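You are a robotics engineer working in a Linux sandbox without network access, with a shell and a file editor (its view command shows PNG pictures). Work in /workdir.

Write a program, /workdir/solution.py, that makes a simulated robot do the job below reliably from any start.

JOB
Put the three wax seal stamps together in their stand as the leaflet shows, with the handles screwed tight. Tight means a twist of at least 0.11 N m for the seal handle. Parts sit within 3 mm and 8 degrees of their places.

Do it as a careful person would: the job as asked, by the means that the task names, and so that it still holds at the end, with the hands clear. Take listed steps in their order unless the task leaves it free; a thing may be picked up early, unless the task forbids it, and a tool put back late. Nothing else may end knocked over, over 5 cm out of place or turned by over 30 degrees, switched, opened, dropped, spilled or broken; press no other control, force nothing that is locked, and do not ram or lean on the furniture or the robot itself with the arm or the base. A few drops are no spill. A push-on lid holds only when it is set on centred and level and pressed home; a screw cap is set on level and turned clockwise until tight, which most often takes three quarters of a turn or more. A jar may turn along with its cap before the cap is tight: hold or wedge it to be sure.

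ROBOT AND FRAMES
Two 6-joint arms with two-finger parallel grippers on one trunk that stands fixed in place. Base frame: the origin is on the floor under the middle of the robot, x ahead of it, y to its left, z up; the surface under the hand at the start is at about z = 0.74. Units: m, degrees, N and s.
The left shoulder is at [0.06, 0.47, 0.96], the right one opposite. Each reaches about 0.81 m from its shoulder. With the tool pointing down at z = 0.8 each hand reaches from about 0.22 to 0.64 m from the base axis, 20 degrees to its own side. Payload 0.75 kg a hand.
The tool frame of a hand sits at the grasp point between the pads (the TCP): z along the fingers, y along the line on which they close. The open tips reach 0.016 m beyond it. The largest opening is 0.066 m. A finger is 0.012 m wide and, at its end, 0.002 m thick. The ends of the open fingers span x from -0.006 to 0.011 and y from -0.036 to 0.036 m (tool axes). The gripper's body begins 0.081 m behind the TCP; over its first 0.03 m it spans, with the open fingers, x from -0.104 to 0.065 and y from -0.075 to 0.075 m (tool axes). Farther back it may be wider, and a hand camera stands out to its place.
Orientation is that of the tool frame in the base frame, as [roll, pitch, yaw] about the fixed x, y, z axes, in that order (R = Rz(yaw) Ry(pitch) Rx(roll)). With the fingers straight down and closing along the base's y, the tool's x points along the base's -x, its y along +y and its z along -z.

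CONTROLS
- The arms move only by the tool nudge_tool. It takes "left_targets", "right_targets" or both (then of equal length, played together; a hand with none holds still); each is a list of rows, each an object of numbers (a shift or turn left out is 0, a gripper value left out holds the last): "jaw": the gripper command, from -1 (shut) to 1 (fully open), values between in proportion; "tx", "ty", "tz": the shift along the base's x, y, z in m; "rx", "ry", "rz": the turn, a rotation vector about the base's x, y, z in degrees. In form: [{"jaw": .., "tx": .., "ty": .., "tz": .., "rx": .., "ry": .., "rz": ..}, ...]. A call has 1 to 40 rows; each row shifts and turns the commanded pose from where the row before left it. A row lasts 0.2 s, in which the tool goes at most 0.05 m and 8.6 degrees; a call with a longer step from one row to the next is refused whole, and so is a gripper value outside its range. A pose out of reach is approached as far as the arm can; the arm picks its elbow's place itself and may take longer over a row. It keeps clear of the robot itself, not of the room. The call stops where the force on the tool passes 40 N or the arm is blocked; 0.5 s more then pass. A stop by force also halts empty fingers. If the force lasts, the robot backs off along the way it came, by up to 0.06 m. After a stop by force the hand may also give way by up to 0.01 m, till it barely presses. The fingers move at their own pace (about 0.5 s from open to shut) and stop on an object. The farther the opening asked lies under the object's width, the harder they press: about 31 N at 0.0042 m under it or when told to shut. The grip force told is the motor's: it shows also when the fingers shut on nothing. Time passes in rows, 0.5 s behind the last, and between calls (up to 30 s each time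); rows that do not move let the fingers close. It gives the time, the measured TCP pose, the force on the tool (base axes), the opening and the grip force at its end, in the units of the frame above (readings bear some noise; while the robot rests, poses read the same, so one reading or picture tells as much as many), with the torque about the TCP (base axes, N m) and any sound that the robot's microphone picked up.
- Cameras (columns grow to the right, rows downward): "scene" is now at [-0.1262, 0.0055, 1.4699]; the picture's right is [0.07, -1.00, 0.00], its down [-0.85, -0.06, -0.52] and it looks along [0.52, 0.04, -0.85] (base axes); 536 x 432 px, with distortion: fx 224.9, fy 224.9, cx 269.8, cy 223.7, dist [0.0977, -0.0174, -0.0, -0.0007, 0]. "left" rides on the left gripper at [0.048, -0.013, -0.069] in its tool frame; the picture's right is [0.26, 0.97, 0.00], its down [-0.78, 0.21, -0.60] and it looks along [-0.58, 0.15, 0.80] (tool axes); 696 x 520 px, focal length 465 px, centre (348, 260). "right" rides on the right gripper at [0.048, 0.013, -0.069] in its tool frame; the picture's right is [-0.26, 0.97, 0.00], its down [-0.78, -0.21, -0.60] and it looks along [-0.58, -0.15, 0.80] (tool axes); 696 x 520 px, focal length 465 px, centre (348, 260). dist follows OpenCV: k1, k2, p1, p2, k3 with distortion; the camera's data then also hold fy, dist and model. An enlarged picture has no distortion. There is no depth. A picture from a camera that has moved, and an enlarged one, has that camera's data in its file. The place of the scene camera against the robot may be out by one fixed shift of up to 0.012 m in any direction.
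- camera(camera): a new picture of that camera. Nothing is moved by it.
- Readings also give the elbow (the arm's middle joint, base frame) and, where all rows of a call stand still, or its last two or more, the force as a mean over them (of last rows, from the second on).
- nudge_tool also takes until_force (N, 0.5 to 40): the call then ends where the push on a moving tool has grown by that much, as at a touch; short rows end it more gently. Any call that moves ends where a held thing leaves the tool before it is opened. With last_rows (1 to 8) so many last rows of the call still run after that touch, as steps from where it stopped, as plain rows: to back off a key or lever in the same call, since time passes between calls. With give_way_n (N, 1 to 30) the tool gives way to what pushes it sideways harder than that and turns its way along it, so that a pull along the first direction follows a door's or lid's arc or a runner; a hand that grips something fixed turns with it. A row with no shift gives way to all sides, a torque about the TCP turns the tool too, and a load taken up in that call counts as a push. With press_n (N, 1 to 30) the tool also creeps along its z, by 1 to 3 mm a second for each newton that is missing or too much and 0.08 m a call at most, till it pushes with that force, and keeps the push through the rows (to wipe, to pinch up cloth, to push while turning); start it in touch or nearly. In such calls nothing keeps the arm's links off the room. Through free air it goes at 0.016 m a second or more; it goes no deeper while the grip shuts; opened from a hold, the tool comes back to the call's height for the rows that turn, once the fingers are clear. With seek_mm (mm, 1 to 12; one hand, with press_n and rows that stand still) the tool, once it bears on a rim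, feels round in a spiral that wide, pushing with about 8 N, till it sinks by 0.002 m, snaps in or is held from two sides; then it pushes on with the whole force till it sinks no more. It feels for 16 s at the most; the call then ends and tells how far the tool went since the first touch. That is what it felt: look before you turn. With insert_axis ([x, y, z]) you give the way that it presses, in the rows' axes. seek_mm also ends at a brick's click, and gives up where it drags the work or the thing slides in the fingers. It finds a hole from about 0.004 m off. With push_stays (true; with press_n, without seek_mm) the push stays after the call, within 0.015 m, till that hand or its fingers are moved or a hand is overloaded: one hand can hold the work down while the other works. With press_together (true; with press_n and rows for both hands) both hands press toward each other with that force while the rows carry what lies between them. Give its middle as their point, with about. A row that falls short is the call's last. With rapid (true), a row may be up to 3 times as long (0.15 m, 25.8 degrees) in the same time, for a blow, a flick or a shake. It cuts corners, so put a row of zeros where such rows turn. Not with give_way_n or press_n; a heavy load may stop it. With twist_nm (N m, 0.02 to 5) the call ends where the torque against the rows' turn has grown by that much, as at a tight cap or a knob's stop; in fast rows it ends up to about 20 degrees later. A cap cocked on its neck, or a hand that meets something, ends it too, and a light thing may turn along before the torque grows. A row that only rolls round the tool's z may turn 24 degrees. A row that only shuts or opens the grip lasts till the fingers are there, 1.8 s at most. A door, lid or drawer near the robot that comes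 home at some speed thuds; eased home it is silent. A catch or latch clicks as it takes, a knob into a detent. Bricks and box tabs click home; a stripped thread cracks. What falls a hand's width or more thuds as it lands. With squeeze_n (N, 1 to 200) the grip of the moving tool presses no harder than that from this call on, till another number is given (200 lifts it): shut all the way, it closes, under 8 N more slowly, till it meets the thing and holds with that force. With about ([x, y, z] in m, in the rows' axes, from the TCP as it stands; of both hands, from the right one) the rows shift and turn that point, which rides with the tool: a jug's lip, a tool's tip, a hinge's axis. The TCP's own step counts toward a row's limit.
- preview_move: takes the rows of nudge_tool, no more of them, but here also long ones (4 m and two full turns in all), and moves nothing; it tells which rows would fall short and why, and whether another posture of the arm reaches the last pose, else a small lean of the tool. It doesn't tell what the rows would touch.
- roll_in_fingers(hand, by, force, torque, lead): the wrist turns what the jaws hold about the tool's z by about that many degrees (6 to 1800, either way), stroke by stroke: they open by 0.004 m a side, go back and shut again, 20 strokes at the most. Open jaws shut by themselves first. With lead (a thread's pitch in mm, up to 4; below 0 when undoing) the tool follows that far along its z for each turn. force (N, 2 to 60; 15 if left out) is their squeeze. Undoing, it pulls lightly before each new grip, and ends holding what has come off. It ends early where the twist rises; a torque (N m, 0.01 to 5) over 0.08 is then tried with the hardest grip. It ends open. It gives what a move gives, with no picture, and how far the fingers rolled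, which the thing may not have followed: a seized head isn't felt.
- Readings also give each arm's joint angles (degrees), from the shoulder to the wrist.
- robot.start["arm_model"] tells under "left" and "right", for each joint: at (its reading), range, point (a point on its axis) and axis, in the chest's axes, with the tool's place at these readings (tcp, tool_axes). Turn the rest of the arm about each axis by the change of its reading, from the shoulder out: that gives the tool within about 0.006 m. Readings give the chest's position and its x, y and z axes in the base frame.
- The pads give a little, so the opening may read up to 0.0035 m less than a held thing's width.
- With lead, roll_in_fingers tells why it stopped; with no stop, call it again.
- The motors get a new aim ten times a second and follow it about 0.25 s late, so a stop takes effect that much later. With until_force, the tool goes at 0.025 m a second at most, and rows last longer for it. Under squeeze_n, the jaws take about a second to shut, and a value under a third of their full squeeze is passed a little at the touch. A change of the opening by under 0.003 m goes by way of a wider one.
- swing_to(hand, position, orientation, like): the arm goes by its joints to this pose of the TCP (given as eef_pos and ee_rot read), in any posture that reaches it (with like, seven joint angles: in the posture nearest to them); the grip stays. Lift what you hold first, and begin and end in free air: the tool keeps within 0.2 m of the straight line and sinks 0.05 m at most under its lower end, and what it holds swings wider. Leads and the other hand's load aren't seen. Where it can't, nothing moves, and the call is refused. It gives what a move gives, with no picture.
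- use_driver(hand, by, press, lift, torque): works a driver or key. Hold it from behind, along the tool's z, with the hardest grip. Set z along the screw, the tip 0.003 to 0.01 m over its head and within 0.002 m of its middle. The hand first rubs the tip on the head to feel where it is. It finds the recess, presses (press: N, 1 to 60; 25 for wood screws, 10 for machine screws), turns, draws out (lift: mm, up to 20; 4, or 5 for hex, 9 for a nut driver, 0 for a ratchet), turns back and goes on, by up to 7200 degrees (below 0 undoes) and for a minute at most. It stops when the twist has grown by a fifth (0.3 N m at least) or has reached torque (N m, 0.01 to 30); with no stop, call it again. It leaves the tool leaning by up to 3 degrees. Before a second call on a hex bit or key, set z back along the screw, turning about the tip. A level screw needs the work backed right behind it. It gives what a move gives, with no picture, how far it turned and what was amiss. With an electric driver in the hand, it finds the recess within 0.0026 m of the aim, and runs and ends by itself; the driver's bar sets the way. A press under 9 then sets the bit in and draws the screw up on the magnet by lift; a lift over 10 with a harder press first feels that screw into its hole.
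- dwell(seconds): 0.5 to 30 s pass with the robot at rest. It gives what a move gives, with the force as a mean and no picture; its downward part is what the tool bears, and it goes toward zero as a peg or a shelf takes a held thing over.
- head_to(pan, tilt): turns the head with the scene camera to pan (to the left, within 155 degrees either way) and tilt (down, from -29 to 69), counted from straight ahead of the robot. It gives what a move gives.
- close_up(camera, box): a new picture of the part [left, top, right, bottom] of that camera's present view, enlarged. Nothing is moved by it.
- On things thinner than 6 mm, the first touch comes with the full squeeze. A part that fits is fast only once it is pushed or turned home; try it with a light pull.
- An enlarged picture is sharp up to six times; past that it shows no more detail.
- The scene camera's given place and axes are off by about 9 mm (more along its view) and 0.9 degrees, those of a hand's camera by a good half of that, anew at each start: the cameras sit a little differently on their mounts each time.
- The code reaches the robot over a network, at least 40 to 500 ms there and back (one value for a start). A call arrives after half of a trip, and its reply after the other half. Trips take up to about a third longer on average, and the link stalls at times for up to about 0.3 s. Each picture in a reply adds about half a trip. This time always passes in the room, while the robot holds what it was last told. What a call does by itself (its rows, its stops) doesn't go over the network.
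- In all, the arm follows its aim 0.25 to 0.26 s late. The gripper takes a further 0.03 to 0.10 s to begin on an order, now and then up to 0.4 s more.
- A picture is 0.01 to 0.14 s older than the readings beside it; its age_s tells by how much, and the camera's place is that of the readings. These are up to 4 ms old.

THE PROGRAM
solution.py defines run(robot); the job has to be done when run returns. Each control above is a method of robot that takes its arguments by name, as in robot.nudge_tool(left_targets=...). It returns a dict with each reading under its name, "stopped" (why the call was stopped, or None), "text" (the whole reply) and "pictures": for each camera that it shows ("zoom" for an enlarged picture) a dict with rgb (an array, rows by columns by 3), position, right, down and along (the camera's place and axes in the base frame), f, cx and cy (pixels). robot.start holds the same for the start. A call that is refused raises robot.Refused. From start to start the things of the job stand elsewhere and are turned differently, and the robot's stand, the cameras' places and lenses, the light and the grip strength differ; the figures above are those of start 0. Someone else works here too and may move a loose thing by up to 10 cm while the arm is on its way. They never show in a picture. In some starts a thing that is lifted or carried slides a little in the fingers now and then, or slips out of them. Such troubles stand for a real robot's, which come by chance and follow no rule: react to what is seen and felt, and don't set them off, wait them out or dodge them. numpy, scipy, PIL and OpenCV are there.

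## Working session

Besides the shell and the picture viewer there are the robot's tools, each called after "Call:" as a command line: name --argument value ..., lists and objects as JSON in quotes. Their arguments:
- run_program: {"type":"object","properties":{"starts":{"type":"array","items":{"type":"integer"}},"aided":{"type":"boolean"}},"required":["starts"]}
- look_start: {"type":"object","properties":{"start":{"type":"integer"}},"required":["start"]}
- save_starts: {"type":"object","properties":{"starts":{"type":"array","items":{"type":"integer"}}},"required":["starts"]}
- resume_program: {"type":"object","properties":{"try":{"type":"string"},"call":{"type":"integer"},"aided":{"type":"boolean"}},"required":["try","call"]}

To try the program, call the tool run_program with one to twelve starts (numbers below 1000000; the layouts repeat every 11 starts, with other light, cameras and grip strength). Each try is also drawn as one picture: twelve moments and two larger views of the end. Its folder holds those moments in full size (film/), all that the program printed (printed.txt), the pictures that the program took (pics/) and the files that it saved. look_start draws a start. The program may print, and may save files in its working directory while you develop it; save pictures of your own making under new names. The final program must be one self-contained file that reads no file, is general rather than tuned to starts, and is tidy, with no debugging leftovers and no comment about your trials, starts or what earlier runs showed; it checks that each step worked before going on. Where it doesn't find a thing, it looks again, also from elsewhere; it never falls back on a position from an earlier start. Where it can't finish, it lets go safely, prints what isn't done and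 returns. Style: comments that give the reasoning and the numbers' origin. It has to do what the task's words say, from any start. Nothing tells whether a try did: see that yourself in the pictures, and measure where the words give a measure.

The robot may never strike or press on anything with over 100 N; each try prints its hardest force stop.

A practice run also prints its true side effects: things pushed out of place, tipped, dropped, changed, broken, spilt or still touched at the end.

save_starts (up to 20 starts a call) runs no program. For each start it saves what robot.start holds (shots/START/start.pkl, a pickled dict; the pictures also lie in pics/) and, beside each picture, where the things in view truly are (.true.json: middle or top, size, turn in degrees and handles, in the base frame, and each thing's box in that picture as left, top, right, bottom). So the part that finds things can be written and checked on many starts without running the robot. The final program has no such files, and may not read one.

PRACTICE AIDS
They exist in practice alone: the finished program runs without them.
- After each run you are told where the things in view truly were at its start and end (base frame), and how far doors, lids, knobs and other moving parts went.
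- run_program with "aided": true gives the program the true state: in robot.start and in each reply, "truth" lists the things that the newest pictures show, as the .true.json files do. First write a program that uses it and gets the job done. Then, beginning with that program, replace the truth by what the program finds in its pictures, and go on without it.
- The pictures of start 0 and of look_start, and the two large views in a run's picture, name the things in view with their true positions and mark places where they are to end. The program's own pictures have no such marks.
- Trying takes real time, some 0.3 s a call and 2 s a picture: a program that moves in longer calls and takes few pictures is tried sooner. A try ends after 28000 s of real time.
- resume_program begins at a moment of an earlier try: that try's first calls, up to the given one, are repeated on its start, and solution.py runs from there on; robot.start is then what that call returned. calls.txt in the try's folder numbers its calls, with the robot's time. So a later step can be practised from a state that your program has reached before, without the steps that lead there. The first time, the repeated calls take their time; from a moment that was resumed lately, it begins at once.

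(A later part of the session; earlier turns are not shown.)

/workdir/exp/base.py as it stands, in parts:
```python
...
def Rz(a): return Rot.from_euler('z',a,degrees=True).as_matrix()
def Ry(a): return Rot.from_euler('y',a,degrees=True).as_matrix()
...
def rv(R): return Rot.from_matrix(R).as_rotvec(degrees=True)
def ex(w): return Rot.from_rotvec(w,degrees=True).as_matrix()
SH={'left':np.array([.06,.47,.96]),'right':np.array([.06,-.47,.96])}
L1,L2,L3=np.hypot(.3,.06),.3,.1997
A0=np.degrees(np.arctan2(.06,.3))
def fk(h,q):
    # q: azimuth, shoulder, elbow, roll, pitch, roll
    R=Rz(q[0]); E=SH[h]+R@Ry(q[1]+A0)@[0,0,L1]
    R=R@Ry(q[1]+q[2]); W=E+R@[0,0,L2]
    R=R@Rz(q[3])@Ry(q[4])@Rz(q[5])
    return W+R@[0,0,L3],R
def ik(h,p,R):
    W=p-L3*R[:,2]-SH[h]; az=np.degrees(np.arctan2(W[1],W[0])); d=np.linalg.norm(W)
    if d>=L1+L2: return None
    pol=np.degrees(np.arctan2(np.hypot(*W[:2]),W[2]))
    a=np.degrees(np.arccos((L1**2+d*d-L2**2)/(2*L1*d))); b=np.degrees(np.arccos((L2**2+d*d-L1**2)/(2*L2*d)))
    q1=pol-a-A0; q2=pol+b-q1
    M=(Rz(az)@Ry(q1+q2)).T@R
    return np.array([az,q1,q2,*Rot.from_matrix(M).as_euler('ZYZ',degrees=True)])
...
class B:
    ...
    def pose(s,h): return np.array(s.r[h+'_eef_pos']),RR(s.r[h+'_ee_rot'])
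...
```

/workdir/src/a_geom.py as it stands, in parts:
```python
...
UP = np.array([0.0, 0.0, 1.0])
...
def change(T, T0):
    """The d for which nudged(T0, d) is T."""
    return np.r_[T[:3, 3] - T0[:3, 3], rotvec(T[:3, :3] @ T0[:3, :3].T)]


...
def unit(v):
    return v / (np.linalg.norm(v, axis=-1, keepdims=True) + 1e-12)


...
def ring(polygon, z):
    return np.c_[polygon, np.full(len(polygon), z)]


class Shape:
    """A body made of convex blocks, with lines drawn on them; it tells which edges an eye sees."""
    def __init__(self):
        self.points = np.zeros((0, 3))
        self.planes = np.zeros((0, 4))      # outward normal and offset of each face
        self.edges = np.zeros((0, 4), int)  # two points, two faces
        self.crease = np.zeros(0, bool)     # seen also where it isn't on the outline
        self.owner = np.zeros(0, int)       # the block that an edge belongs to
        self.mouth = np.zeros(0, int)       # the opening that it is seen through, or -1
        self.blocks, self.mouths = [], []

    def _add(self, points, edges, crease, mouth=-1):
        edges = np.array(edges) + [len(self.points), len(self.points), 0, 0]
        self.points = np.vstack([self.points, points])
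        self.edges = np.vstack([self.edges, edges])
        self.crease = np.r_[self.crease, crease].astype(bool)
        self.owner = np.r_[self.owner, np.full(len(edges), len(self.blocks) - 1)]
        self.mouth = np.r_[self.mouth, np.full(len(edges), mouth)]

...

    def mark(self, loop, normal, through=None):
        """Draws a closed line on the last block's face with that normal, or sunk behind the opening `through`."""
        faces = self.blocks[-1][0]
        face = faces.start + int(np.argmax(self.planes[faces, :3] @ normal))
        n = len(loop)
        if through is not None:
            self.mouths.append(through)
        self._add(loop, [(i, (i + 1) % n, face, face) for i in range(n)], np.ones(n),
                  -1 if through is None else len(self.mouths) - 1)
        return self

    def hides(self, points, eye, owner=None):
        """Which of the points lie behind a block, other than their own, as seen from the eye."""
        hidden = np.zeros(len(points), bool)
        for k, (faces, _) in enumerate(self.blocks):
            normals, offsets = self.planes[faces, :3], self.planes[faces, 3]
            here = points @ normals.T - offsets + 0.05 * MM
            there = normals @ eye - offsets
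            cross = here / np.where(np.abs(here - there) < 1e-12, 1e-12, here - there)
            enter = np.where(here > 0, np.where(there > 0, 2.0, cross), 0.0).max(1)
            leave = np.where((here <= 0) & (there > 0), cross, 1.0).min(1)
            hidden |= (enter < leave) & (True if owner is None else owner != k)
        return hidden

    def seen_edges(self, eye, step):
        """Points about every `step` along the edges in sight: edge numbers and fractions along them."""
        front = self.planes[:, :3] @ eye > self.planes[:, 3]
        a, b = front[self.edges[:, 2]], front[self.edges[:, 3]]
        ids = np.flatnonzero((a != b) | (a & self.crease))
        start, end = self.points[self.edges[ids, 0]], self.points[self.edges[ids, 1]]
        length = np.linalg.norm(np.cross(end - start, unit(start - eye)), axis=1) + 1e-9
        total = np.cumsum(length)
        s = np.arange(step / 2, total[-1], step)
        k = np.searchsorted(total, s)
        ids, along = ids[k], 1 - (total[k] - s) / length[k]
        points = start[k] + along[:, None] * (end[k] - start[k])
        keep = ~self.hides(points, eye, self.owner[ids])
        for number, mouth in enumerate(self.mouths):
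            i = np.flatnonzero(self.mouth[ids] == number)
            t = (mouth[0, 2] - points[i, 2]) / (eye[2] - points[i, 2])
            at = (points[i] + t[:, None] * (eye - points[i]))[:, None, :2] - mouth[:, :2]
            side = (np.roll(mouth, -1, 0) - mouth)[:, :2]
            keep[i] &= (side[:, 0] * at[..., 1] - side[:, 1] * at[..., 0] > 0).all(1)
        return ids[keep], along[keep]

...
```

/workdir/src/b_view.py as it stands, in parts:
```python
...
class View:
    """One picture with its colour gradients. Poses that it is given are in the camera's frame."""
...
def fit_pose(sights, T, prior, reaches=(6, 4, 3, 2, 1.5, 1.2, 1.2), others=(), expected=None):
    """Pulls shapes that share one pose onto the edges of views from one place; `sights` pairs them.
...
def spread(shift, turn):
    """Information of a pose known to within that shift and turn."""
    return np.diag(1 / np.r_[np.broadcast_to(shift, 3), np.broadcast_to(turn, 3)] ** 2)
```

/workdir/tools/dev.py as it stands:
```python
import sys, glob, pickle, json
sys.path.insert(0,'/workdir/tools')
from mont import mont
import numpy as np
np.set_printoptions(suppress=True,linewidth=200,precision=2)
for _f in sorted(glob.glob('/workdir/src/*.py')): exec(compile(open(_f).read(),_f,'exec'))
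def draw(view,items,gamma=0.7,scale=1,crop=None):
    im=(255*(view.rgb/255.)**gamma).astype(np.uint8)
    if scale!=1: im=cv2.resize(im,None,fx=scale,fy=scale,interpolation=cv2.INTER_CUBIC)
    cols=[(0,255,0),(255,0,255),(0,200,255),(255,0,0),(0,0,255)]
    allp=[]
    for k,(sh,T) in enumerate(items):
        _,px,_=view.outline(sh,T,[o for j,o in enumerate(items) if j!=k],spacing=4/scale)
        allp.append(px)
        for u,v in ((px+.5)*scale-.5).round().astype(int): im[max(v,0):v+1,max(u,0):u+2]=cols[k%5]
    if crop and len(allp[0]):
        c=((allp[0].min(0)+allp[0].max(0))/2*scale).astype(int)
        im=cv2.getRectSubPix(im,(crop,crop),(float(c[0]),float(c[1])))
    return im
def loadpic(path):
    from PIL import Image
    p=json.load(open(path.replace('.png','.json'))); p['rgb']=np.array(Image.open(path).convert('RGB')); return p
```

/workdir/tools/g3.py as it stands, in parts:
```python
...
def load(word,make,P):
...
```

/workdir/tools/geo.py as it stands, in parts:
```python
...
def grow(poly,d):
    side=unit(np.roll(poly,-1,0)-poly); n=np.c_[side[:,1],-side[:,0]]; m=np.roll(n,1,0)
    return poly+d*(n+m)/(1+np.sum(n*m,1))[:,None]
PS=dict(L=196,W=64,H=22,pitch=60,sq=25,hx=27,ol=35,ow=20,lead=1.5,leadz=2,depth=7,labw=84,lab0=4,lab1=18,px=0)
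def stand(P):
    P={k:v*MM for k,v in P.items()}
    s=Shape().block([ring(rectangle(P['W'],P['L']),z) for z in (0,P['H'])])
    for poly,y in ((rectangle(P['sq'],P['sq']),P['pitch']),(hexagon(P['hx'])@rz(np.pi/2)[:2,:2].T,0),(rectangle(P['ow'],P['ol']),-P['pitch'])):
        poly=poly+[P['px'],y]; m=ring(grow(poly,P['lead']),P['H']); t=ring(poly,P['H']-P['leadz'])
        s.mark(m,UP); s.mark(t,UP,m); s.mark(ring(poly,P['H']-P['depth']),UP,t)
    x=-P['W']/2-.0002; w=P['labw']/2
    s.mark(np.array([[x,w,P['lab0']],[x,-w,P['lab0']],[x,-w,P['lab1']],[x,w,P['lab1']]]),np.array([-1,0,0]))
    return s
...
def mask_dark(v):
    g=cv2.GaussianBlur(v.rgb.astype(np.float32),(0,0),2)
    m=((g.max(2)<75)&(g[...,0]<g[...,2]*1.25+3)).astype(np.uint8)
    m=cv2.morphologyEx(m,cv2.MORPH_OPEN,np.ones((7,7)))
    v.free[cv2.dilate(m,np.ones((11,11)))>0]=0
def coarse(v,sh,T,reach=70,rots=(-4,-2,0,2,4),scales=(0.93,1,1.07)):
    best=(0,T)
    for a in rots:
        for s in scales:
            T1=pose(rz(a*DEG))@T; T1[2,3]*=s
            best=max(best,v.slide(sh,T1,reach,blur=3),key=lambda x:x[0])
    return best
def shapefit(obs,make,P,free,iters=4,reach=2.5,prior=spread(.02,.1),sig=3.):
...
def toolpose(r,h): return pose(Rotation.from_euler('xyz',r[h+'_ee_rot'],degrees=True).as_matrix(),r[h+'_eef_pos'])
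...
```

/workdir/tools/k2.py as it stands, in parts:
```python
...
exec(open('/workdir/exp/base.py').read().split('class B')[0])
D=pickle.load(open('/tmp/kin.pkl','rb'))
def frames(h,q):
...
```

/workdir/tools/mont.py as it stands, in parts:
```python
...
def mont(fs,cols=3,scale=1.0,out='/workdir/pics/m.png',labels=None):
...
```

```bash
cd /workdir; cat > tools/an3.py <<'E'
from geo import *
exec(open('/workdir/exp/base.py').read().split('class B')[0])
ims=[]
for run in sys.argv[1:]:
    L=pickle.load(open(f'/workdir/runs/{run}/log.pkl','rb'))
    prev={};rows=[]
    for name,k,r,cmd,tag in L:
        if name=='close_up': ims.append((255*(r['pictures']['zoom']['rgb']/255.)**.6).astype(np.uint8))
        if name in('nudge_tool','swing_to'):
            h=k.get('hand') or list(k)[0].split('_')[0]; T=toolpose(r,h); q=ik(h,T[:3,3],T[:3,:3]); qc=ik(h,*cmd[h])
            if h in prev and q is not None and qc is not None: rows.append((h,tag,q,qc-q,q-prev[h]))
            prev[h]=q
    for h in SH:
        R=[x for x in rows if x[0]==h and x[1][0] in 'nf']
        print(run,h)
        for j in range(6):
            s=''
            for g in range(5):
                G=R[10*g:10*g+10]
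                up=np.array([x[3][j] for x in G if x[4][j]>.3]); dn=np.array([x[3][j] for x in G if x[4][j]<-.3])
                if len(up) and len(dn): s+=' | b%5.2f w%5.2f n%4.2f'%((up.mean()+dn.mean())/2,(up.mean()-dn.mean())/2,np.r_[up-up.mean(),dn-dn.mean()].std())
            print(j,s)
    if run==sys.argv[1]:
        for x in [x for x in rows if x[0]=='left'][21:31]: print(x[1],x[4][:3],x[3][:3],x[3][4].round(2))
mont(ims[:4],2,1)
E
cd tools; python3 an3.py 009_start1 009_start6
```

```text
009_start1 left
0  | b-0.03 w 0.17 n0.15 | b-0.01 w 0.15 n0.06 | b 0.10 w 0.16 n0.06 | b 0.14 w 0.16 n0.06 | b 0.14 w 0.16 n0.05
1  | b-0.78 w 0.71 n0.09 | b-1.27 w 0.98 n0.07 | b-1.61 w 1.13 n0.08 | b-1.80 w 1.13 n0.55 | b-1.33 w 1.12 n0.05
2  | b-0.19 w 0.41 n0.10 | b-0.25 w 0.43 n0.11 | b-0.13 w 0.39 n0.13 | b-0.35 w 0.53 n0.17 | b-0.60 w 0.42 n0.09
3  | b 0.09 w 0.18 n0.10 | b 0.11 w 0.05 n0.16 | b-0.06 w 0.26 n0.22 | b 0.18 w-0.15 n0.29 | b-0.03 w-0.05 n0.23
4  | b-0.09 w 0.17 n0.17 | b-0.06 w 0.07 n0.22 | b-0.17 w 0.13 n0.16 | b 0.01 w 0.25 n0.16 | b 0.18 w 0.17 n0.19
5  | b-0.06 w 0.32 n0.22 | b-0.03 w 0.24 n0.19 | b 0.16 w 0.22 n0.32 | b 0.06 w-0.03 n0.38 | b 0.13 w 0.00 n0.28
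009_start1 right
0  | b-0.04 w 0.17 n0.08 | b-0.07 w 0.12 n0.09 | b-0.06 w 0.17 n0.10 | b 0.06 w 0.14 n0.06 | b 0.25 w 0.14 n0.04
1  | b-0.65 w 0.68 n0.12 | b-1.05 w 0.94 n0.13 | b-1.22 w 1.18 n0.06 | b-1.24 w 1.29 n0.08 | b-1.20 w 1.18 n0.07
2  | b-0.30 w 0.49 n0.08 | b-0.64 w 0.43 n0.19 | b-1.01 w 0.40 n0.13 | b-1.22 w 0.59 n0.25 | b-0.86 w 0.46 n0.22
3  | b-0.04 w 0.14 n0.12 | b 0.24 w 0.17 n0.24 | b 0.50 w 0.05 n0.40 | b 0.59 w 0.14 n0.44 | b-0.04 w-0.01 n0.24
4  | b-0.18 w 0.24 n0.18 | b-0.01 w 0.20 n0.29 | b 0.18 w 0.30 n0.20 | b 0.30 w 0.31 n0.27 | b 0.24 w 0.15 n0.29
5  | b-0.07 w 0.23 n0.17 | b-0.33 w 0.42 n0.31 | b-0.57 w 0.10 n0.38 | b-0.98 w 0.23 n0.39 | b 0.28 w 0.01 n0.22
n3 [ 2.14  3.57 -6.48] [ 0.22 -0.65 -0.32] -0.23
n6 [-2.36 -1.5   5.35] [-0.03 -2.78  0.28] -0.35
n10 [-0.   -1.69  0.47] [-0.04 -2.73  0.23] -0.09
n3 [-1.9   1.76 -0.71] [-0.19 -0.41 -0.67] 0.28
n6 [-0.69  0.1   1.06] [-0.01 -0.88  0.4 ] -0.52
n10 [ 0.81 -0.15  0.82] [ 0.27 -2.85  0.19] -0.02
n3 [ 3.9  -1.73 -0.44] [ 0.25 -2.79 -0.33] -0.16
n6 [-1.69  2.6  -2.86] [-0.09 -0.38 -0.62] -0.05
n10 [-1.73 -4.83  4.69] [ 0.   -2.66  0.16] -0.27
far [ -8.03  11.91 -15.58] [ 0.04 -0.39 -0.98] 0.34
009_start6 left
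0  | b 0.05 w 0.25 n0.18 | b 0.03 w 0.23 n0.07 | b 0.09 w 0.21 n0.08 | b 0.09 w 0.21 n0.09 | b 0.18 w 0.20 n0.10
1  | b-0.79 w 0.87 n0.18 | b-1.36 w 1.13 n0.10 | b-1.67 w 1.21 n0.07 | b-1.65 w 1.35 n0.15 | b-1.33 w 1.23 n0.14
2  | b-0.26 w 0.37 n0.19 | b-0.04 w 0.41 n0.25 | b-0.14 w 0.30 n0.10 | b-0.20 w 0.49 n0.29 | b-0.64 w 0.45 n0.19
3  | b-0.04 w 0.27 n0.14 | b 0.01 w 0.25 n0.25 | b 0.06 w 0.32 n0.50 | b 0.27 w 0.24 n0.45 | b 0.06 w 0.24 n0.30
4  | b-0.02 w 0.31 n0.18 | b-0.13 w 0.36 n0.21 | b-0.20 w 0.20 n0.23 | b-0.14 w 0.38 n0.22 | b 0.19 w 0.25 n0.20
5  | b 0.13 w 0.28 n0.26 | b 0.03 w 0.26 n0.27 | b 0.03 w 0.32 n0.61 | b-0.25 w-0.08 n0.47 | b 0.07 w 0.27 n0.36
009_start6 right
0  | b-0.09 w 0.21 n0.09 | b-0.04 w 0.15 n0.09 | b-0.04 w 0.17 n0.06 | b 0.10 w 0.18 n0.07 | b 0.24 w 0.16 n0.05
1  | b-0.77 w 0.72 n0.18 | b-1.18 w 1.11 n0.16 | b-1.25 w 1.34 n0.12 | b-1.32 w 1.42 n0.08 | b-1.15 w 1.14 n0.48
2  | b-0.25 w 0.54 n0.12 | b-0.61 w 0.48 n0.12 | b-1.09 w 0.51 n0.21 | b-1.27 w 0.57 n0.10 | b-0.87 w 0.45 n0.15
3  | b 0.05 w 0.20 n0.15 | b 0.15 w 0.19 n0.21 | b 0.47 w 0.09 n0.29 | b 0.61 w 0.08 n0.44 | b 0.26 w-0.03 n0.24
4  | b-0.13 w 0.23 n0.25 | b 0.02 w 0.17 n0.13 | b 0.27 w 0.26 n0.18 | b 0.33 w 0.33 n0.12 | b 0.33 w 0.12 n0.32
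5  | b-0.18 w 0.26 n0.30 | b-0.20 w 0.39 n0.17 | b-0.58 w 0.15 n0.28 | b-0.80 w 0.07 n0.48 | b-0.03 w 0.06 n0.29
```

View /workdir/pics/m.png

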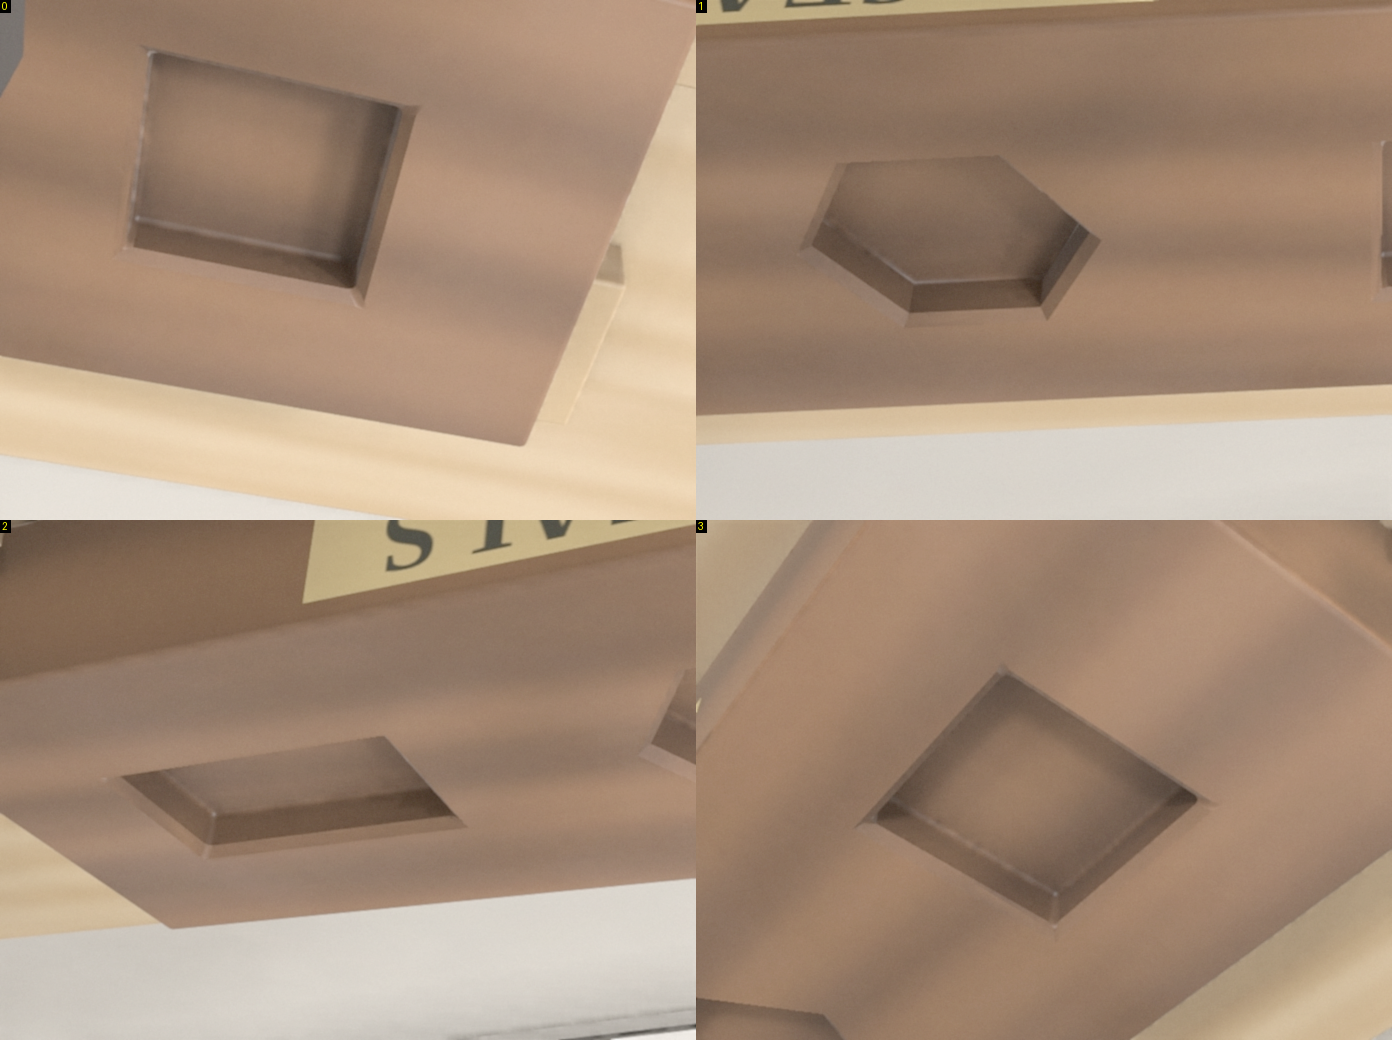

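```bash
cd /workdir; sed -n 4,6p runs/009_start1/calls.txt | cut -c1-330; cat > tools/an4.py <<'E'
from geo import *
exec(open('/workdir/exp/base.py').read().split('class B')[0])
L=pickle.load(open(f'/workdir/runs/009_start1/log.pkl','rb'))
for dt,dr in ((9,9),(4,1),(4,2),(3,1),(5,2)):
  print('round',dt,dr)
  prev={};rows=[];C={}
  for name,k,r,cmd,tag in L:
    if name in('nudge_tool','swing_to'):
        h=k.get('hand') or list(k)[0].split('_')[0]
        if name=='swing_to': C[h]=cmd[h]
        else:
            for row in k[h+'_targets']:
                C[h]=(C[h][0]+np.round([row.get(a,0) for a in('tx','ty','tz')],dt),ex(np.round([row.get(a,0) for a in('rx','ry','rz')],dr))@C[h][1])
        T=toolpose(r,h); q=ik(h,T[:3,3],T[:3,:3]); qc=ik(h,*C[h])
        if h in prev and q is not None and qc is not None: rows.append((h,tag,q,qc-q,q-prev[h]))
        prev[h]=q
  for h in SH:
    R=[x for x in rows if x[0]==h and x[1][0] in 'nf']
    for j in (0,2,4):
        s=''
        for g in range(5):
            G=R[10*g:10*g+10]
            up=np.array([x[3][j] for x in G if x[4][j]>.3]); dn=np.array([x[3][j] for x in G if x[4][j]<-.3])
            if len(up) and len(dn): s+=' | b%5.2f n%4.2f'%((up.mean()+dn.mean())/2,np.r_[up-up.mean(),dn-dn.mean()].std())
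        if dt in(4,9): print(h[0],j,s)
E
cd tools; python3 an4.py
```

```text
4 7.6 s nudge_tool
5 9.8 s nudge_tool
6 12.8 s nudge_tool
round 9 9
l 0  | b-0.03 n0.15 | b-0.01 n0.06 | b 0.10 n0.06 | b 0.14 n0.06 | b 0.14 n0.05
l 2  | b-0.19 n0.10 | b-0.25 n0.11 | b-0.13 n0.13 | b-0.35 n0.17 | b-0.60 n0.09
l 4  | b-0.09 n0.17 | b-0.06 n0.22 | b-0.17 n0.16 | b 0.01 n0.16 | b 0.18 n0.19
r 0  | b-0.04 n0.08 | b-0.07 n0.09 | b-0.06 n0.10 | b 0.06 n0.06 | b 0.25 n0.04
r 2  | b-0.30 n0.08 | b-0.64 n0.19 | b-1.01 n0.13 | b-1.22 n0.25 | b-0.86 n0.22
r 4  | b-0.18 n0.18 | b-0.01 n0.29 | b 0.18 n0.20 | b 0.30 n0.27 | b 0.24 n0.29
round 4 1
l 0  | b-0.26 n0.13 | b-0.71 n0.09 | b-0.13 n0.17 | b-0.14 n0.04 | b 0.11 n0.17
l 2  | b-0.22 n0.12 | b 0.12 n0.40 | b 1.21 n0.22 | b 1.48 n0.45 | b 2.44 n0.21
l 4  | b-0.02 n0.23 | b-0.54 n0.48 | b-2.86 n0.30 | b-1.63 n0.53 | b-5.03 n0.36
r 0  | b-0.34 n0.24 | b-0.33 n0.19 | b-0.58 n0.12 | b-0.33 n0.07 | b-0.40 n0.08
r 2  | b-0.06 n0.23 | b 0.03 n0.43 | b 0.56 n0.34 | b 1.45 n0.24 | b 0.82 n0.30
r 4  | b-0.50 n0.40 | b-0.80 n0.61 | b-2.09 n0.57 | b-2.77 n0.28 | b-2.22 n0.72
round 4 2
l 0  | b-0.07 n0.13 | b-0.03 n0.05 | b 0.00 n0.06 | b 0.02 n0.05 | b-0.00 n0.05
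l 2  | b-0.27 n0.09 | b-0.45 n0.11 | b-0.41 n0.11 | b-0.54 n0.14 | b-0.43 n0.09
l 4  | b-0.00 n0.16 | b-0.00 n0.18 | b-0.08 n0.17 | b 0.08 n0.18 | b-0.00 n0.20
r 0  | b-0.05 n0.07 | b-0.04 n0.08 | b-0.02 n0.09 | b 0.01 n0.03 | b 0.06 n0.04
r 2  | b-0.31 n0.11 | b-0.33 n0.19 | b-0.47 n0.11 | b-0.40 n0.23 | b-0.39 n0.15
r 4  | b-0.07 n0.17 | b-0.13 n0.27 | b-0.10 n0.20 | b 0.04 n0.22 | b-0.11 n0.29
round 3 1
round 5 2
```

```bash
cd /workdir
cat > tools/an5.py <<'E'
from geo import *
exec(open('/workdir/exp/base.py').read().split('class B')[0])
D=pickle.load(open('/tmp/kin.pkl','rb'))
for key in sorted({d[:2] for d in D})[:3]:
    X=[d[4] for d in D if d[:2]==key]; e=np.array([change(x,X[0]) for x in X])*np.r_[[1e3]*3,[57.3]*3]; print(key,e.std(0))
print('reading vs ik',np.std([np.abs(np.array(d[6])[[0,1,3,4,5,6]])-np.abs(d[2]) for d in D],0))
def grav(h,q):
    R0=Rz(q[0]); E=R0@Ry(q[1]+A0)@[0,0,L1]; R1=R0@Ry(q[1]+q[2]); W=E+R1@[0,0,L2]
    return (W@R0[:,0],(W-E)@R0[:,0],(fk(h,q)[0]-SH[h])@R0[:,0])
for run in ('009_start1','009_start6'):
  L=pickle.load(open(f'/workdir/runs/{run}/log.pkl','rb'))
  prev={};rows=[];C={}
  for name,k,r,cmd,tag in L:
    if name in('nudge_tool','swing_to'):
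        h=k.get('hand') or list(k)[0].split('_')[0]
        if name=='swing_to': C[h]=cmd[h]
        else:
            for row in k[h+'_targets']:
                C[h]=(C[h][0]+np.round([row.get(a,0) for a in('tx','ty','tz')],4),ex(np.round([row.get(a,0) for a in('rx','ry','rz')],2))@C[h][1])
        T=toolpose(r,h); q=ik(h,T[:3,3],T[:3,:3]); qc=ik(h,*C[h])
        if h in prev and q is not None and qc is not None: rows.append((h,tag,q,qc-q,q-prev[h]))
        prev[h]=q
  for h in SH:
    R=[x for x in rows if x[0]==h and x[1][0] in 'nf']
    print(run,h)
    for j in range(6):
        s=''
        for sg in (1,-1):
            G=[x for x in R if x[4][j]*sg>.3]; y=np.array([x[3][j] for x in G])
            if j==1:
                A=np.array([[1,grav(h,x[2])[0]-.5] for x in G]); c=np.linalg.lstsq(A,y,rcond=None)[0]; e=y-A@c
            else: c=np.median(y); e=y-c
            s+='  %s mad %.2f by n: %s'%(np.round(c,2),1.48*np.median(np.abs(e)),np.round([np.median([ee for ee,x in zip(e,G) if x[1]==t]) for t in('n3','n6','n10')],2))
        print(j,s)
E
cat > tools/g5.py <<'E'
from geo import *
obs=[]
P=dict(PS); P.update(lab0=8,lab1=20,labw=80,sq=24.8,hx=26.8,ol=34.8,ow=19.8,lead=1.5,leadz=1.5,depth=7)
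for run in ('009_start1','009_start6'):
    L=pickle.load(open(f'/workdir/runs/{run}/log.pkl','rb'))
    for i,(name,k,r,cmd,tag) in enumerate(L):
        if name=='close_up':
            w=View(L[i-1][2]['pictures']['left']); mask_dark(w); v=View(r['pictures']['zoom']); sh=stand(P)
            T=coarse(w,sh,inv(w.told)@pose(p=(.54,.02,.749)))[1]; w._maps={}
            f=fit_pose([(w,sh)],T,spread(.02,.1)); 
            # zoom shares the place; it may look along another axis
            v.rel=inv(v.told)@w.told
            if i<60: print(np.abs(v.rel-np.eye(4)).max(),f.support)
            obs.append([[w,v],f.T,[None,None]])
free=[k for k in P if k not in('L',)]
for reach in (8,5,3,2): P=shapefit(obs,lambda P,k:stand(P),P,free,3,reach,sig=1)
pickle.dump(P,open('/tmp/PS.pkl','wb'))
sh=stand(P)
mont([draw(o[0][1],[(sh,o[1])]) for o in obs[:4]],2,1)
E
cd tools; python3 an5.py; python3 g5.py
```

```text
('008_start12', 'left') [0.19 0.35 0.2  0.03 0.04 0.03]
('008_start12', 'right') [0.12 0.31 0.25 0.03 0.03 0.03]
('008_start7', 'left') [0.43 0.15 0.21 0.03 0.05 0.04]
reading vs ik [0.03 0.04 0.06 0.08 0.06 0.1 ]
009_start1 left
0   0.15 mad 0.06 by n: [-0.01  0.    0.01]  -0.17 mad 0.08 by n: [-0.05  0.02 -0.03]
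1   [-0.45 -1.79] mad 0.15 by n: [0.1  0.1  0.11]  [-2.74 -5.54] mad 0.05 by n: [ 0.02 -0.03  0.  ]
2   0.04 mad 0.10 by n: [0.01 0.01 0.  ]  -0.9 mad 0.12 by n: [-0.    0.07  0.02]
3   0.18 mad 0.29 by n: [ 0.   -0.07  0.02]  -0.08 mad 0.27 by n: [-0.01  0.14  0.08]
4   0.14 mad 0.16 by n: [-0.03  0.09  0.01]  -0.2 mad 0.19 by n: [-0.08 -0.01  0.02]
5   0.18 mad 0.24 by n: [ 0.09 -0.13 -0.  ]  -0.15 mad 0.38 by n: [-0.    0.2  -0.23]
009_start1 right
0   0.15 mad 0.08 by n: [-0.04  0.06 -0.02]  -0.17 mad 0.07 by n: [ 0.01 -0.03 -0.04]
1   [-0.34 -1.48] mad 0.11 by n: [ 0.   -0.03  0.  ]  [-2.76 -5.74] mad 0.10 by n: [-0.04 -0.05  0.  ]
2   0.13 mad 0.12 by n: [ 0.01 -0.04 -0.14]  -0.84 mad 0.20 by n: [ 0.04 -0.12  0.05]
3   0.16 mad 0.38 by n: [-0.28  0.31  0.  ]  -0.15 mad 0.24 by n: [ 0.   -0.11  0.05]
4   0.17 mad 0.28 by n: [-0.02  0.02  0.06]  -0.35 mad 0.26 by n: [-0.02 -0.14  0.1 ]
5   0.24 mad 0.27 by n: [ 0.04 -0.05 -0.52]  -0.38 mad 0.37 by n: [-0.05 -0.2   0.09]
009_start6 left
0   0.23 mad 0.08 by n: [-0.04 -0.03  0.03]  -0.2 mad 0.08 by n: [ 0.    0.02 -0.06]
1   [-0.29 -1.58] mad 0.14 by n: [-0.07  0.05 -0.04]  [-2.86 -5.15] mad 0.11 by n: [-0.07  0.02  0.04]
2   0.0 mad 0.17 by n: [ 0.1   0.01 -0.02]  -0.82 mad 0.19 by n: [ 0.07 -0.03 -0.02]
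3   0.29 mad 0.35 by n: [-0.08  0.11 -0.07]  -0.2 mad 0.23 by n: [ 0.11 -0.04  0.07]
4   0.22 mad 0.17 by n: [-0.06  0.17 -0.02]  -0.41 mad 0.22 by n: [-0.06 -0.04  0.1 ]
5   0.32 mad 0.39 by n: [-0.27  0.01 -0.11]  -0.17 mad 0.22 by n: [-0.02  0.03 -0.01]
009_start6 right
0   0.19 mad 0.08 by n: [-0.1   0.03  0.  ]  -0.18 mad 0.05 by n: [ 0.    0.02 -0.06]
1   [-0.27 -0.9 ] mad 0.15 by n: [ 0.12  0.03 -0.03]  [-2.85 -5.32] mad 0.20 by n: [-0.11 -0.12 -0.03]
2   0.13 mad 0.18 by n: [-0.06  0.01  0.07]  -0.9 mad 0.19 by n: [-0.18  0.05  0.01]
3   0.27 mad 0.23 by n: [ 0.19 -0.06 -0.16]  -0.12 mad 0.26 by n: [ 0.06  0.06 -0.16]
4   0.15 mad 0.17 by n: [ 0.14 -0.02 -0.01]  -0.26 mad 0.16 by n: [-0.09 -0.07  0.03]
5   0.07 mad 0.32 by n: [-0.07  0.1   0.05]  -0.43 mad 0.23 by n: [-0.01 -0.02  0.13]
{'W': (64.83, 0.07), 'H': (20.39, 0.05), 'pitch': (60.09, 0.03), 'sq': (25.46, 0.03), 'hx': (26.85, 0.05), 'ol': (34.8, 0.1), 'ow': (19.65, 0.08), 'lead': (0.2, 0.02), 'leadz': (0.27, 0.03), 'depth': (4.35, 0.03), 'labw': (79.92, 0.14), 'lab0': (7.65, 0.05), 'lab1': (18.78, 0.05), 'px': (-0.47, 0.02)}
{'W': (64.67, 0.08), 'H': (20.75, 0.05), 'pitch': (59.92, 0.03), 'sq': (25.43, 0.06), 'hx': (26.84, 0.07), 'ol': (34.73, 0.11), 'ow': (19.87, 0.1), 'lead': (-0.07, 0.03), 'leadz': (0.21, 0.04), 'depth': (4.42, 0.04), 'labw': (80.27, 0.14), 'lab0': (7.71, 0.05), 'lab1': (18.9, 0.05), 'px': (-0.62, 0.02)}
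{'W': (64.63, 0.08), 'H': (20.93, 0.05), 'pitch': (59.93, 0.03), 'sq': (25.41, 0.07), 'hx': (26.93, 0.09), 'ol': (34.65, 0.13), 'ow': (19.95, 0.11), 'lead': (-0.12, 0.04), 'leadz': (0.22, 0.04), 'depth': (4.48, 0.05), 'labw': (80.44, 0.15), 'lab0': (7.74, 0.05), 'lab1': (18.95, 0.06), 'px': (-0.68, 0.03)}
{'W': (64.58, 0.09), 'H': (20.93, 0.06), 'pitch': (59.99, 0.04), 'sq': (25.31, 0.07), 'hx': (26.82, 0.09), 'ol': (34.06, 0.15), 'ow': (19.82, 0.11), 'lead': (-0.08, 0.04), 'leadz': (0.17, 0.04), 'depth': (4.42, 0.05), 'labw': (80.37, 0.15), 'lab0': (7.72, 0.05), 'lab1': (18.94, 0.06), 'px': (-0.71, 0.03)}
```

View /workdir/pics/m.png

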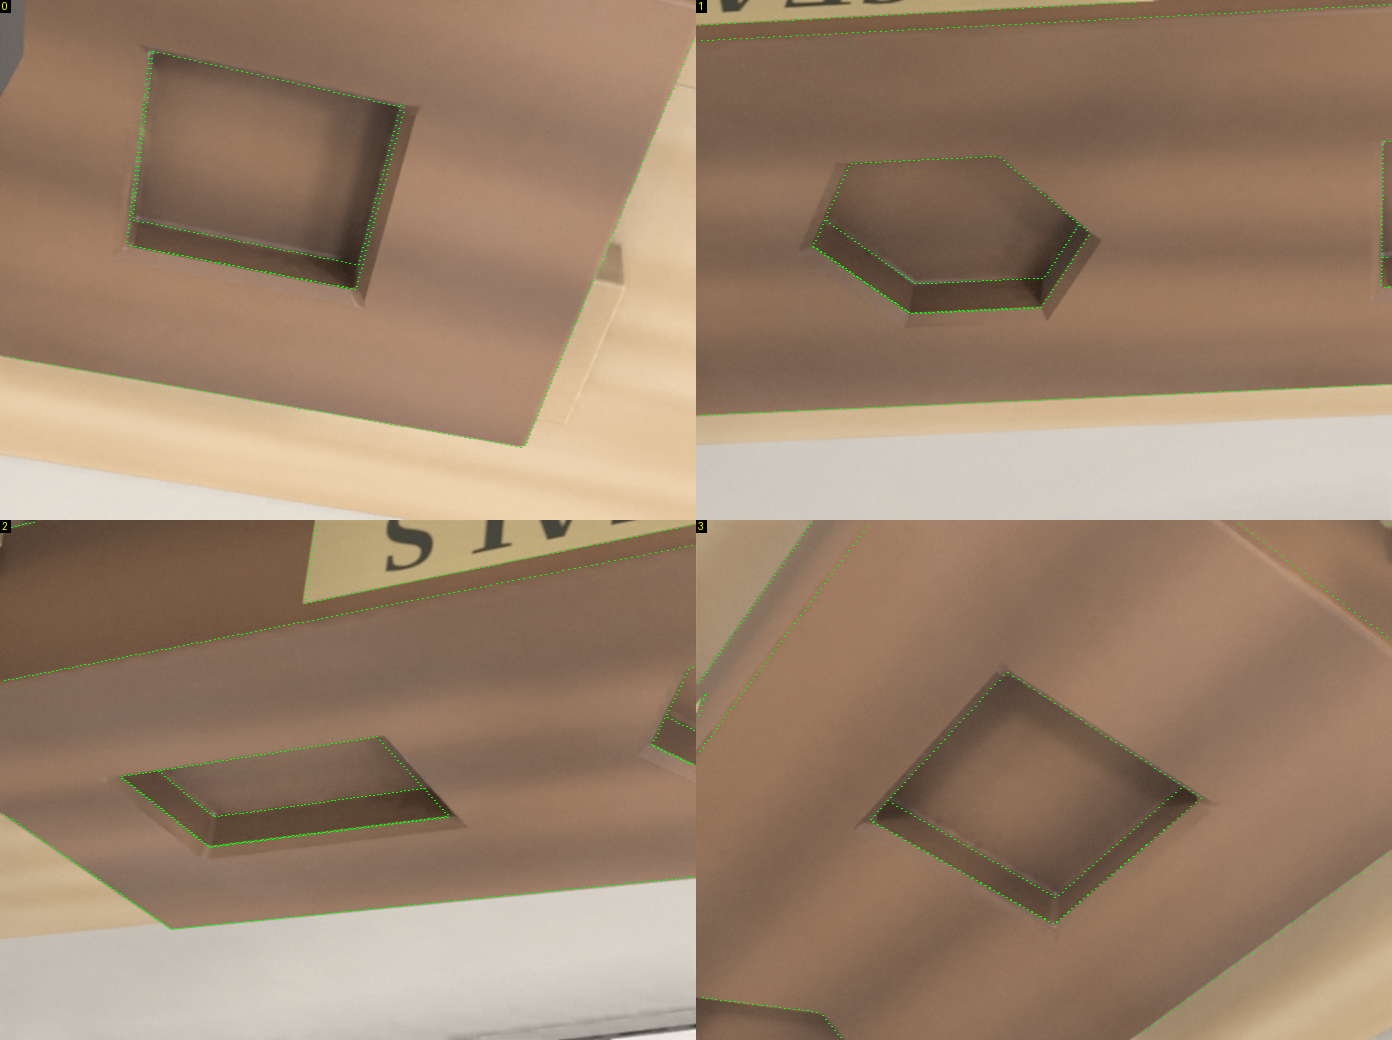

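```bash
cd /workdir; python3 - <<'E'
s=open('src/a_geom.py').read()
a=s.index('    def mark(self'); b=s.index('    def hides(self')
s=s[:a]+'''    def _face(self, normal):
        faces = self.blocks[-1][0]
        return faces.start + int(np.argmax(self.planes[faces, :3] @ normal))

    def mark(self, loop, normal):
        """Draws a closed line on the last block's face with that normal."""
        n, face = len(loop), self._face(normal)
        self._add(loop, [(i, (i + 1) % n, face, face) for i in range(n)], np.ones(n))
        return self

    def sink(self, mouth, throat, floor):
        """Sinks a pocket into the last block's top. Its lead-in is shaded almost like the top, so the
        mouth counts as an edge only where it hides what lies behind."""
        n, top, first = len(mouth), self._face(UP), len(self.planes)
        for upper, lower in ((mouth, throat), (throat, floor)):
            normals = unit(np.cross(np.roll(upper, -1, 0) - upper, lower - upper))
            self.planes = np.vstack([self.planes, np.c_[normals, np.sum(normals * upper, 1)]])
        self.mouths.append((mouth, throat))
        i = np.arange(n)
        lead, wall, line = first + i, first + n + i, np.c_[i, (i + 1) % n]
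        self._add(mouth, np.c_[line, np.full(n, top), lead], np.zeros(n))
        self._add(throat, np.c_[line, lead, lead], np.ones(n), len(self.mouths) - 1)
        self._add(floor, np.c_[line, wall, wall], np.ones(n), len(self.mouths) - 1)
        return self

'''+s[b:]
a=s.index('        for number, mouth in enumerate'); b=s.index('        return ids[keep], along[keep]')
s=s[:a]+'''        for number, rims in enumerate(self.mouths):
            i = np.flatnonzero(self.mouth[ids] == number)
            for rim in rims:
                t = (rim[0, 2] - points[i, 2]) / (eye[2] - points[i, 2])
                at = (points[i] + t[:, None] * (eye - points[i]))[:, None, :2] - rim[:, :2]
                side = (np.roll(rim, -1, 0) - rim)[:, :2]
                keep[i] &= (side[:, 0] * at[..., 1] - side[:, 1] * at[..., 0] > -1e-9).all(1)
'''+s[b:]
s=s.replace("# the opening that it is seen through, or -1","# the pocket that it lies in, or -1")
open('src/a_geom.py','w').write(s)
s=open('tools/geo.py').read()
s=s.replace("s.mark(m,UP); s.mark(t,UP,m); s.mark(ring(poly,P['H']-P['depth']),UP,t)","s.sink(m,t,ring(poly,P['H']-P['depth']))")
open('tools/geo.py','w').write(s)
s=open('tools/g5.py').read()
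s=s.replace("depth=7","depth=6").replace("not in('L',)","not in('L','px')").replace("(8,5,3,2)","(5,3,2)")
s=s.replace("[(sh,o[1])]) for o in obs[:4]],2,1)","[(sh,o[1])]) for o in obs[:4]],2,.7)")
open('tools/g5.py','w').write(s)
E
cd tools; python3 g5.py
```

```text
{'W': (64.04, 0.07), 'H': (20.89, 0.05), 'pitch': (60.03, 0.03), 'sq': (25.21, 0.04), 'hx': (26.87, 0.06), 'ol': (35.23, 0.11), 'ow': (20.29, 0.1), 'lead': (0.57, 0.05), 'leadz': (0.84, 0.03), 'depth': (5.06, 0.03), 'labw': (79.99, 0.14), 'lab0': (7.75, 0.05), 'lab1': (18.91, 0.05)}
{'W': (63.93, 0.07), 'H': (21.1, 0.05), 'pitch': (60.1, 0.03), 'sq': (25.15, 0.04), 'hx': (26.85, 0.06), 'ol': (35.21, 0.11), 'ow': (20.22, 0.1), 'lead': (0.62, 0.05), 'leadz': (0.86, 0.03), 'depth': (5.12, 0.03), 'labw': (80.26, 0.15), 'lab0': (7.79, 0.05), 'lab1': (19.01, 0.05)}
{'W': (63.92, 0.08), 'H': (21.09, 0.05), 'pitch': (60.1, 0.03), 'sq': (25.13, 0.04), 'hx': (26.82, 0.06), 'ol': (35.19, 0.12), 'ow': (20.17, 0.1), 'lead': (0.63, 0.05), 'leadz': (0.85, 0.03), 'depth': (5.12, 0.04), 'labw': (80.28, 0.15), 'lab0': (7.79, 0.05), 'lab1': (19.0, 0.06)}
```

View /workdir/pics/m.png

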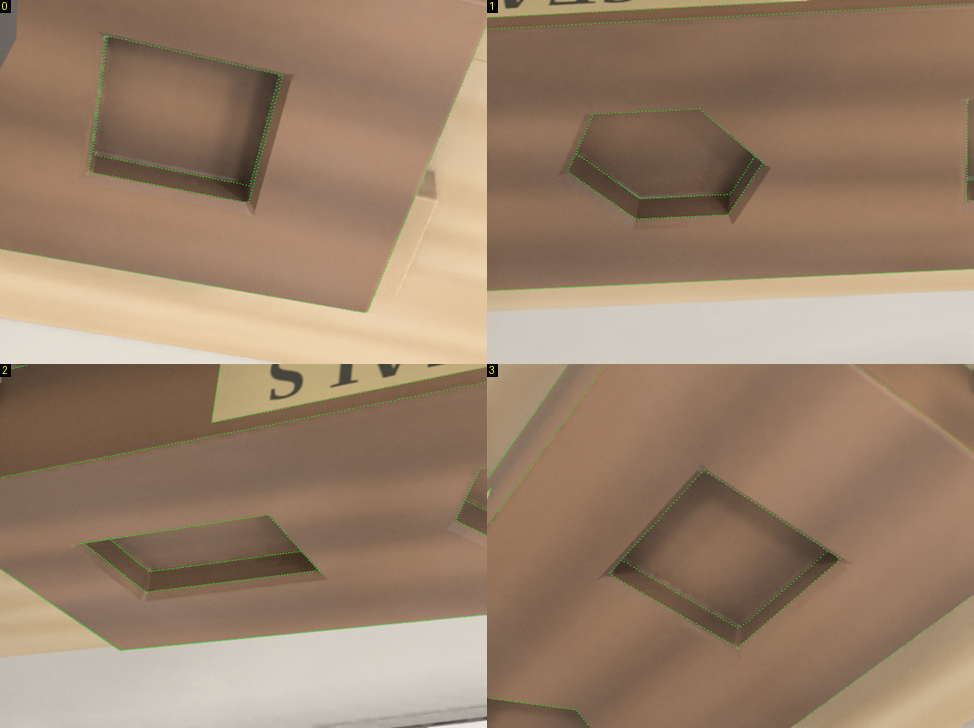

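```bash
cd /workdir; python3 - <<'E'
s=open('tools/geo.py').read()
s=s.replace("m=ring(grow(poly,P['lead']),P['H']); t=ring(poly,P['H']-P['leadz'])","m=ring(grow(poly,P['lead']),P['tz']+P['lead']); t=ring(poly,P['tz'])").replace("P['H']-P['depth']","P['fz']")
s=s.replace("PS=dict(L=196,W=64,H=22,pitch=60,sq=25,hx=27,ol=35,ow=20,lead=1.5,leadz=2,depth=7,labw=84,lab0=4,lab1=18,px=0)","PS=dict(L=196,W=64,H=21.7,pitch=60,sq=25.2,hx=27,ol=35.2,ow=20.2,lead=1.4,tz=20.5,fz=16,labw=80,lab0=8,lab1=19,px=0)")
open('tools/geo.py','w').write(s)
s=open('tools/g5.py').read()
s=s.replace("; P.update(lab0=8,lab1=20,labw=80,sq=24.8,hx=26.8,ol=34.8,ow=19.8,lead=1.5,leadz=1.5,depth=6)","").replace("(5,3,2)","(3,2,2)").replace("not in('L','px')","not in('L','px','fz')")
open('tools/g5.py','w').write(s)
E
cd tools; python3 g5.py
```

```text
{'W': (63.9, 0.07), 'H': (21.11, 0.03), 'pitch': (60.12, 0.03), 'sq': (25.14, 0.03), 'hx': (26.78, 0.05), 'ol': (35.07, 0.1), 'ow': (20.28, 0.1), 'lead': (1.64, 0.18), 'tz': (20.26, 0.03), 'labw': (80.28, 0.14), 'lab0': (7.8, 0.05), 'lab1': (19.02, 0.04)}
{'W': (63.9, 0.07), 'H': (21.11, 0.03), 'pitch': (60.12, 0.03), 'sq': (25.12, 0.03), 'hx': (26.76, 0.05), 'ol': (35.08, 0.1), 'ow': (20.23, 0.1), 'lead': (1.58, 0.18), 'tz': (20.27, 0.03), 'labw': (80.3, 0.14), 'lab0': (7.79, 0.05), 'lab1': (19.02, 0.04)}
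{'W': (63.9, 0.07), 'H': (21.11, 0.03), 'pitch': (60.12, 0.03), 'sq': (25.12, 0.03), 'hx': (26.76, 0.05), 'ol': (35.08, 0.1), 'ow': (20.23, 0.1), 'lead': (1.58, 0.18), 'tz': (20.27, 0.03), 'labw': (80.29, 0.14), 'lab0': (7.79, 0.05), 'lab1': (19.02, 0.04)}
```

```bash
cd /workdir
cat > tools/an6.py <<'E'
from geo import *
exec(open('/workdir/exp/base.py').read().split('class B')[0])
def jac(h,q):
    p,R=fk(h,q); return np.array([np.r_[(fk(h,q+1e-3*e)[0]-p)/1e-3*57.296,rv(fk(h,q+1e-3*e)[1]@R.T)/1e-3] for e in np.eye(6)]).T
for run in ('009_start1','009_start6'):
  L=pickle.load(open(f'/workdir/runs/{run}/log.pkl','rb'))
  rows=[];C={}
  for name,k,r,cmd,tag in L:
    if name in('nudge_tool','swing_to'):
        h=k.get('hand') or list(k)[0].split('_')[0]
        if name=='swing_to': C[h]=cmd[h]; continue
        for row in k[h+'_targets']:
            C[h]=(C[h][0]+np.round([row.get(a,0) for a in('tx','ty','tz')],4),ex(np.round([row.get(a,0) for a in('rx','ry','rz')],2))@C[h][1])
        T=toolpose(r,h); q=ik(h,T[:3,3],T[:3,:3]); qc=ik(h,*C[h])
        w=np.r_[r.get(h+'_mean force',r[h+'_wrist_force']),r[h+'_torque']]
        W=T[:3,3]-L3*T[:3,2]-SH[h]
        rows.append((qc-q,jac(h,q).T@w,np.hypot(*W[:2])))
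  d=np.array([x[0] for x in rows]); t=np.array([x[1] for x in rows]); rr=np.array([x[2] for x in rows])
  print(run)
  for j in range(6):
    A=np.c_[d[:,j],np.ones(len(d)),rr-.5]; c=np.linalg.lstsq(A,t[:,j],rcond=None)[0]; print(j,c,'res',(t[:,j]-A@c).std().round(2),'sd tau',t[:,j].std().round(2))
E
cd tools; python3 an6.py
```

```text
009_start1
0 [-2.61 -0.03  0.24] res 0.83 sd tau 0.94
1 [-0.6  -0.08  0.96] res 1.08 sd tau 1.26
2 [-6.34 -2.45 -3.61] res 1.36 sd tau 3.31
3 [-0.01  0.03  0.24] res 0.17 sd tau 0.18
4 [2.12 0.36 2.83] res 1.81 sd tau 1.96
5 [ 0.01 -0.    0.02] res 0.05 sd tau 0.05
009_start6
0 [-2.34 -0.12 -0.25] res 0.86 sd tau 0.99
1 [-0.66 -0.07  1.92] res 1.15 sd tau 1.4
2 [-6.2  -2.06 -1.04] res 1.52 sd tau 3.42
3 [0.02 0.03 0.1 ] res 0.18 sd tau 0.18
4 [2.17 0.4  4.15] res 1.83 sd tau 2.03
5 [ 0.03  0.   -0.03] res 0.06 sd tau 0.06
```

```bash
cd /workdir/tools; sed -i 's/rows.append((qc-q,jac(h,q).T@w,/w[3:]+=np.cross(-L3*T[:3,2],w[:3]); rows.append((qc-q,jac(h,q).T@w,/' an6.py; python3 an6.py
```

```text
009_start1
0 [-1.49  0.03  0.32] res 0.31 sd tau 0.4
1 [-2.23 -2.65 -6.02] res 0.31 sd tau 2.32
2 [-2.64 -0.97 -2.03] res 0.59 sd tau 1.38
3 [-0.06  0.    0.08] res 0.06 sd tau 0.07
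4 [-0.69 -0.04  0.01] res 0.18 sd tau 0.28
5 [ 0.01 -0.    0.02] res 0.05 sd tau 0.05
009_start6
0 [-1.35 -0.03  0.05] res 0.28 sd tau 0.4
1 [-2.15 -2.56 -5.53] res 0.4 sd tau 2.46
2 [-2.59 -0.8  -0.66] res 0.64 sd tau 1.43
3 [-0.07  0.01  0.01] res 0.07 sd tau 0.08
4 [-0.75 -0.05 -0.27] res 0.21 sd tau 0.34
5 [ 0.03  0.   -0.03] res 0.06 sd tau 0.06
```

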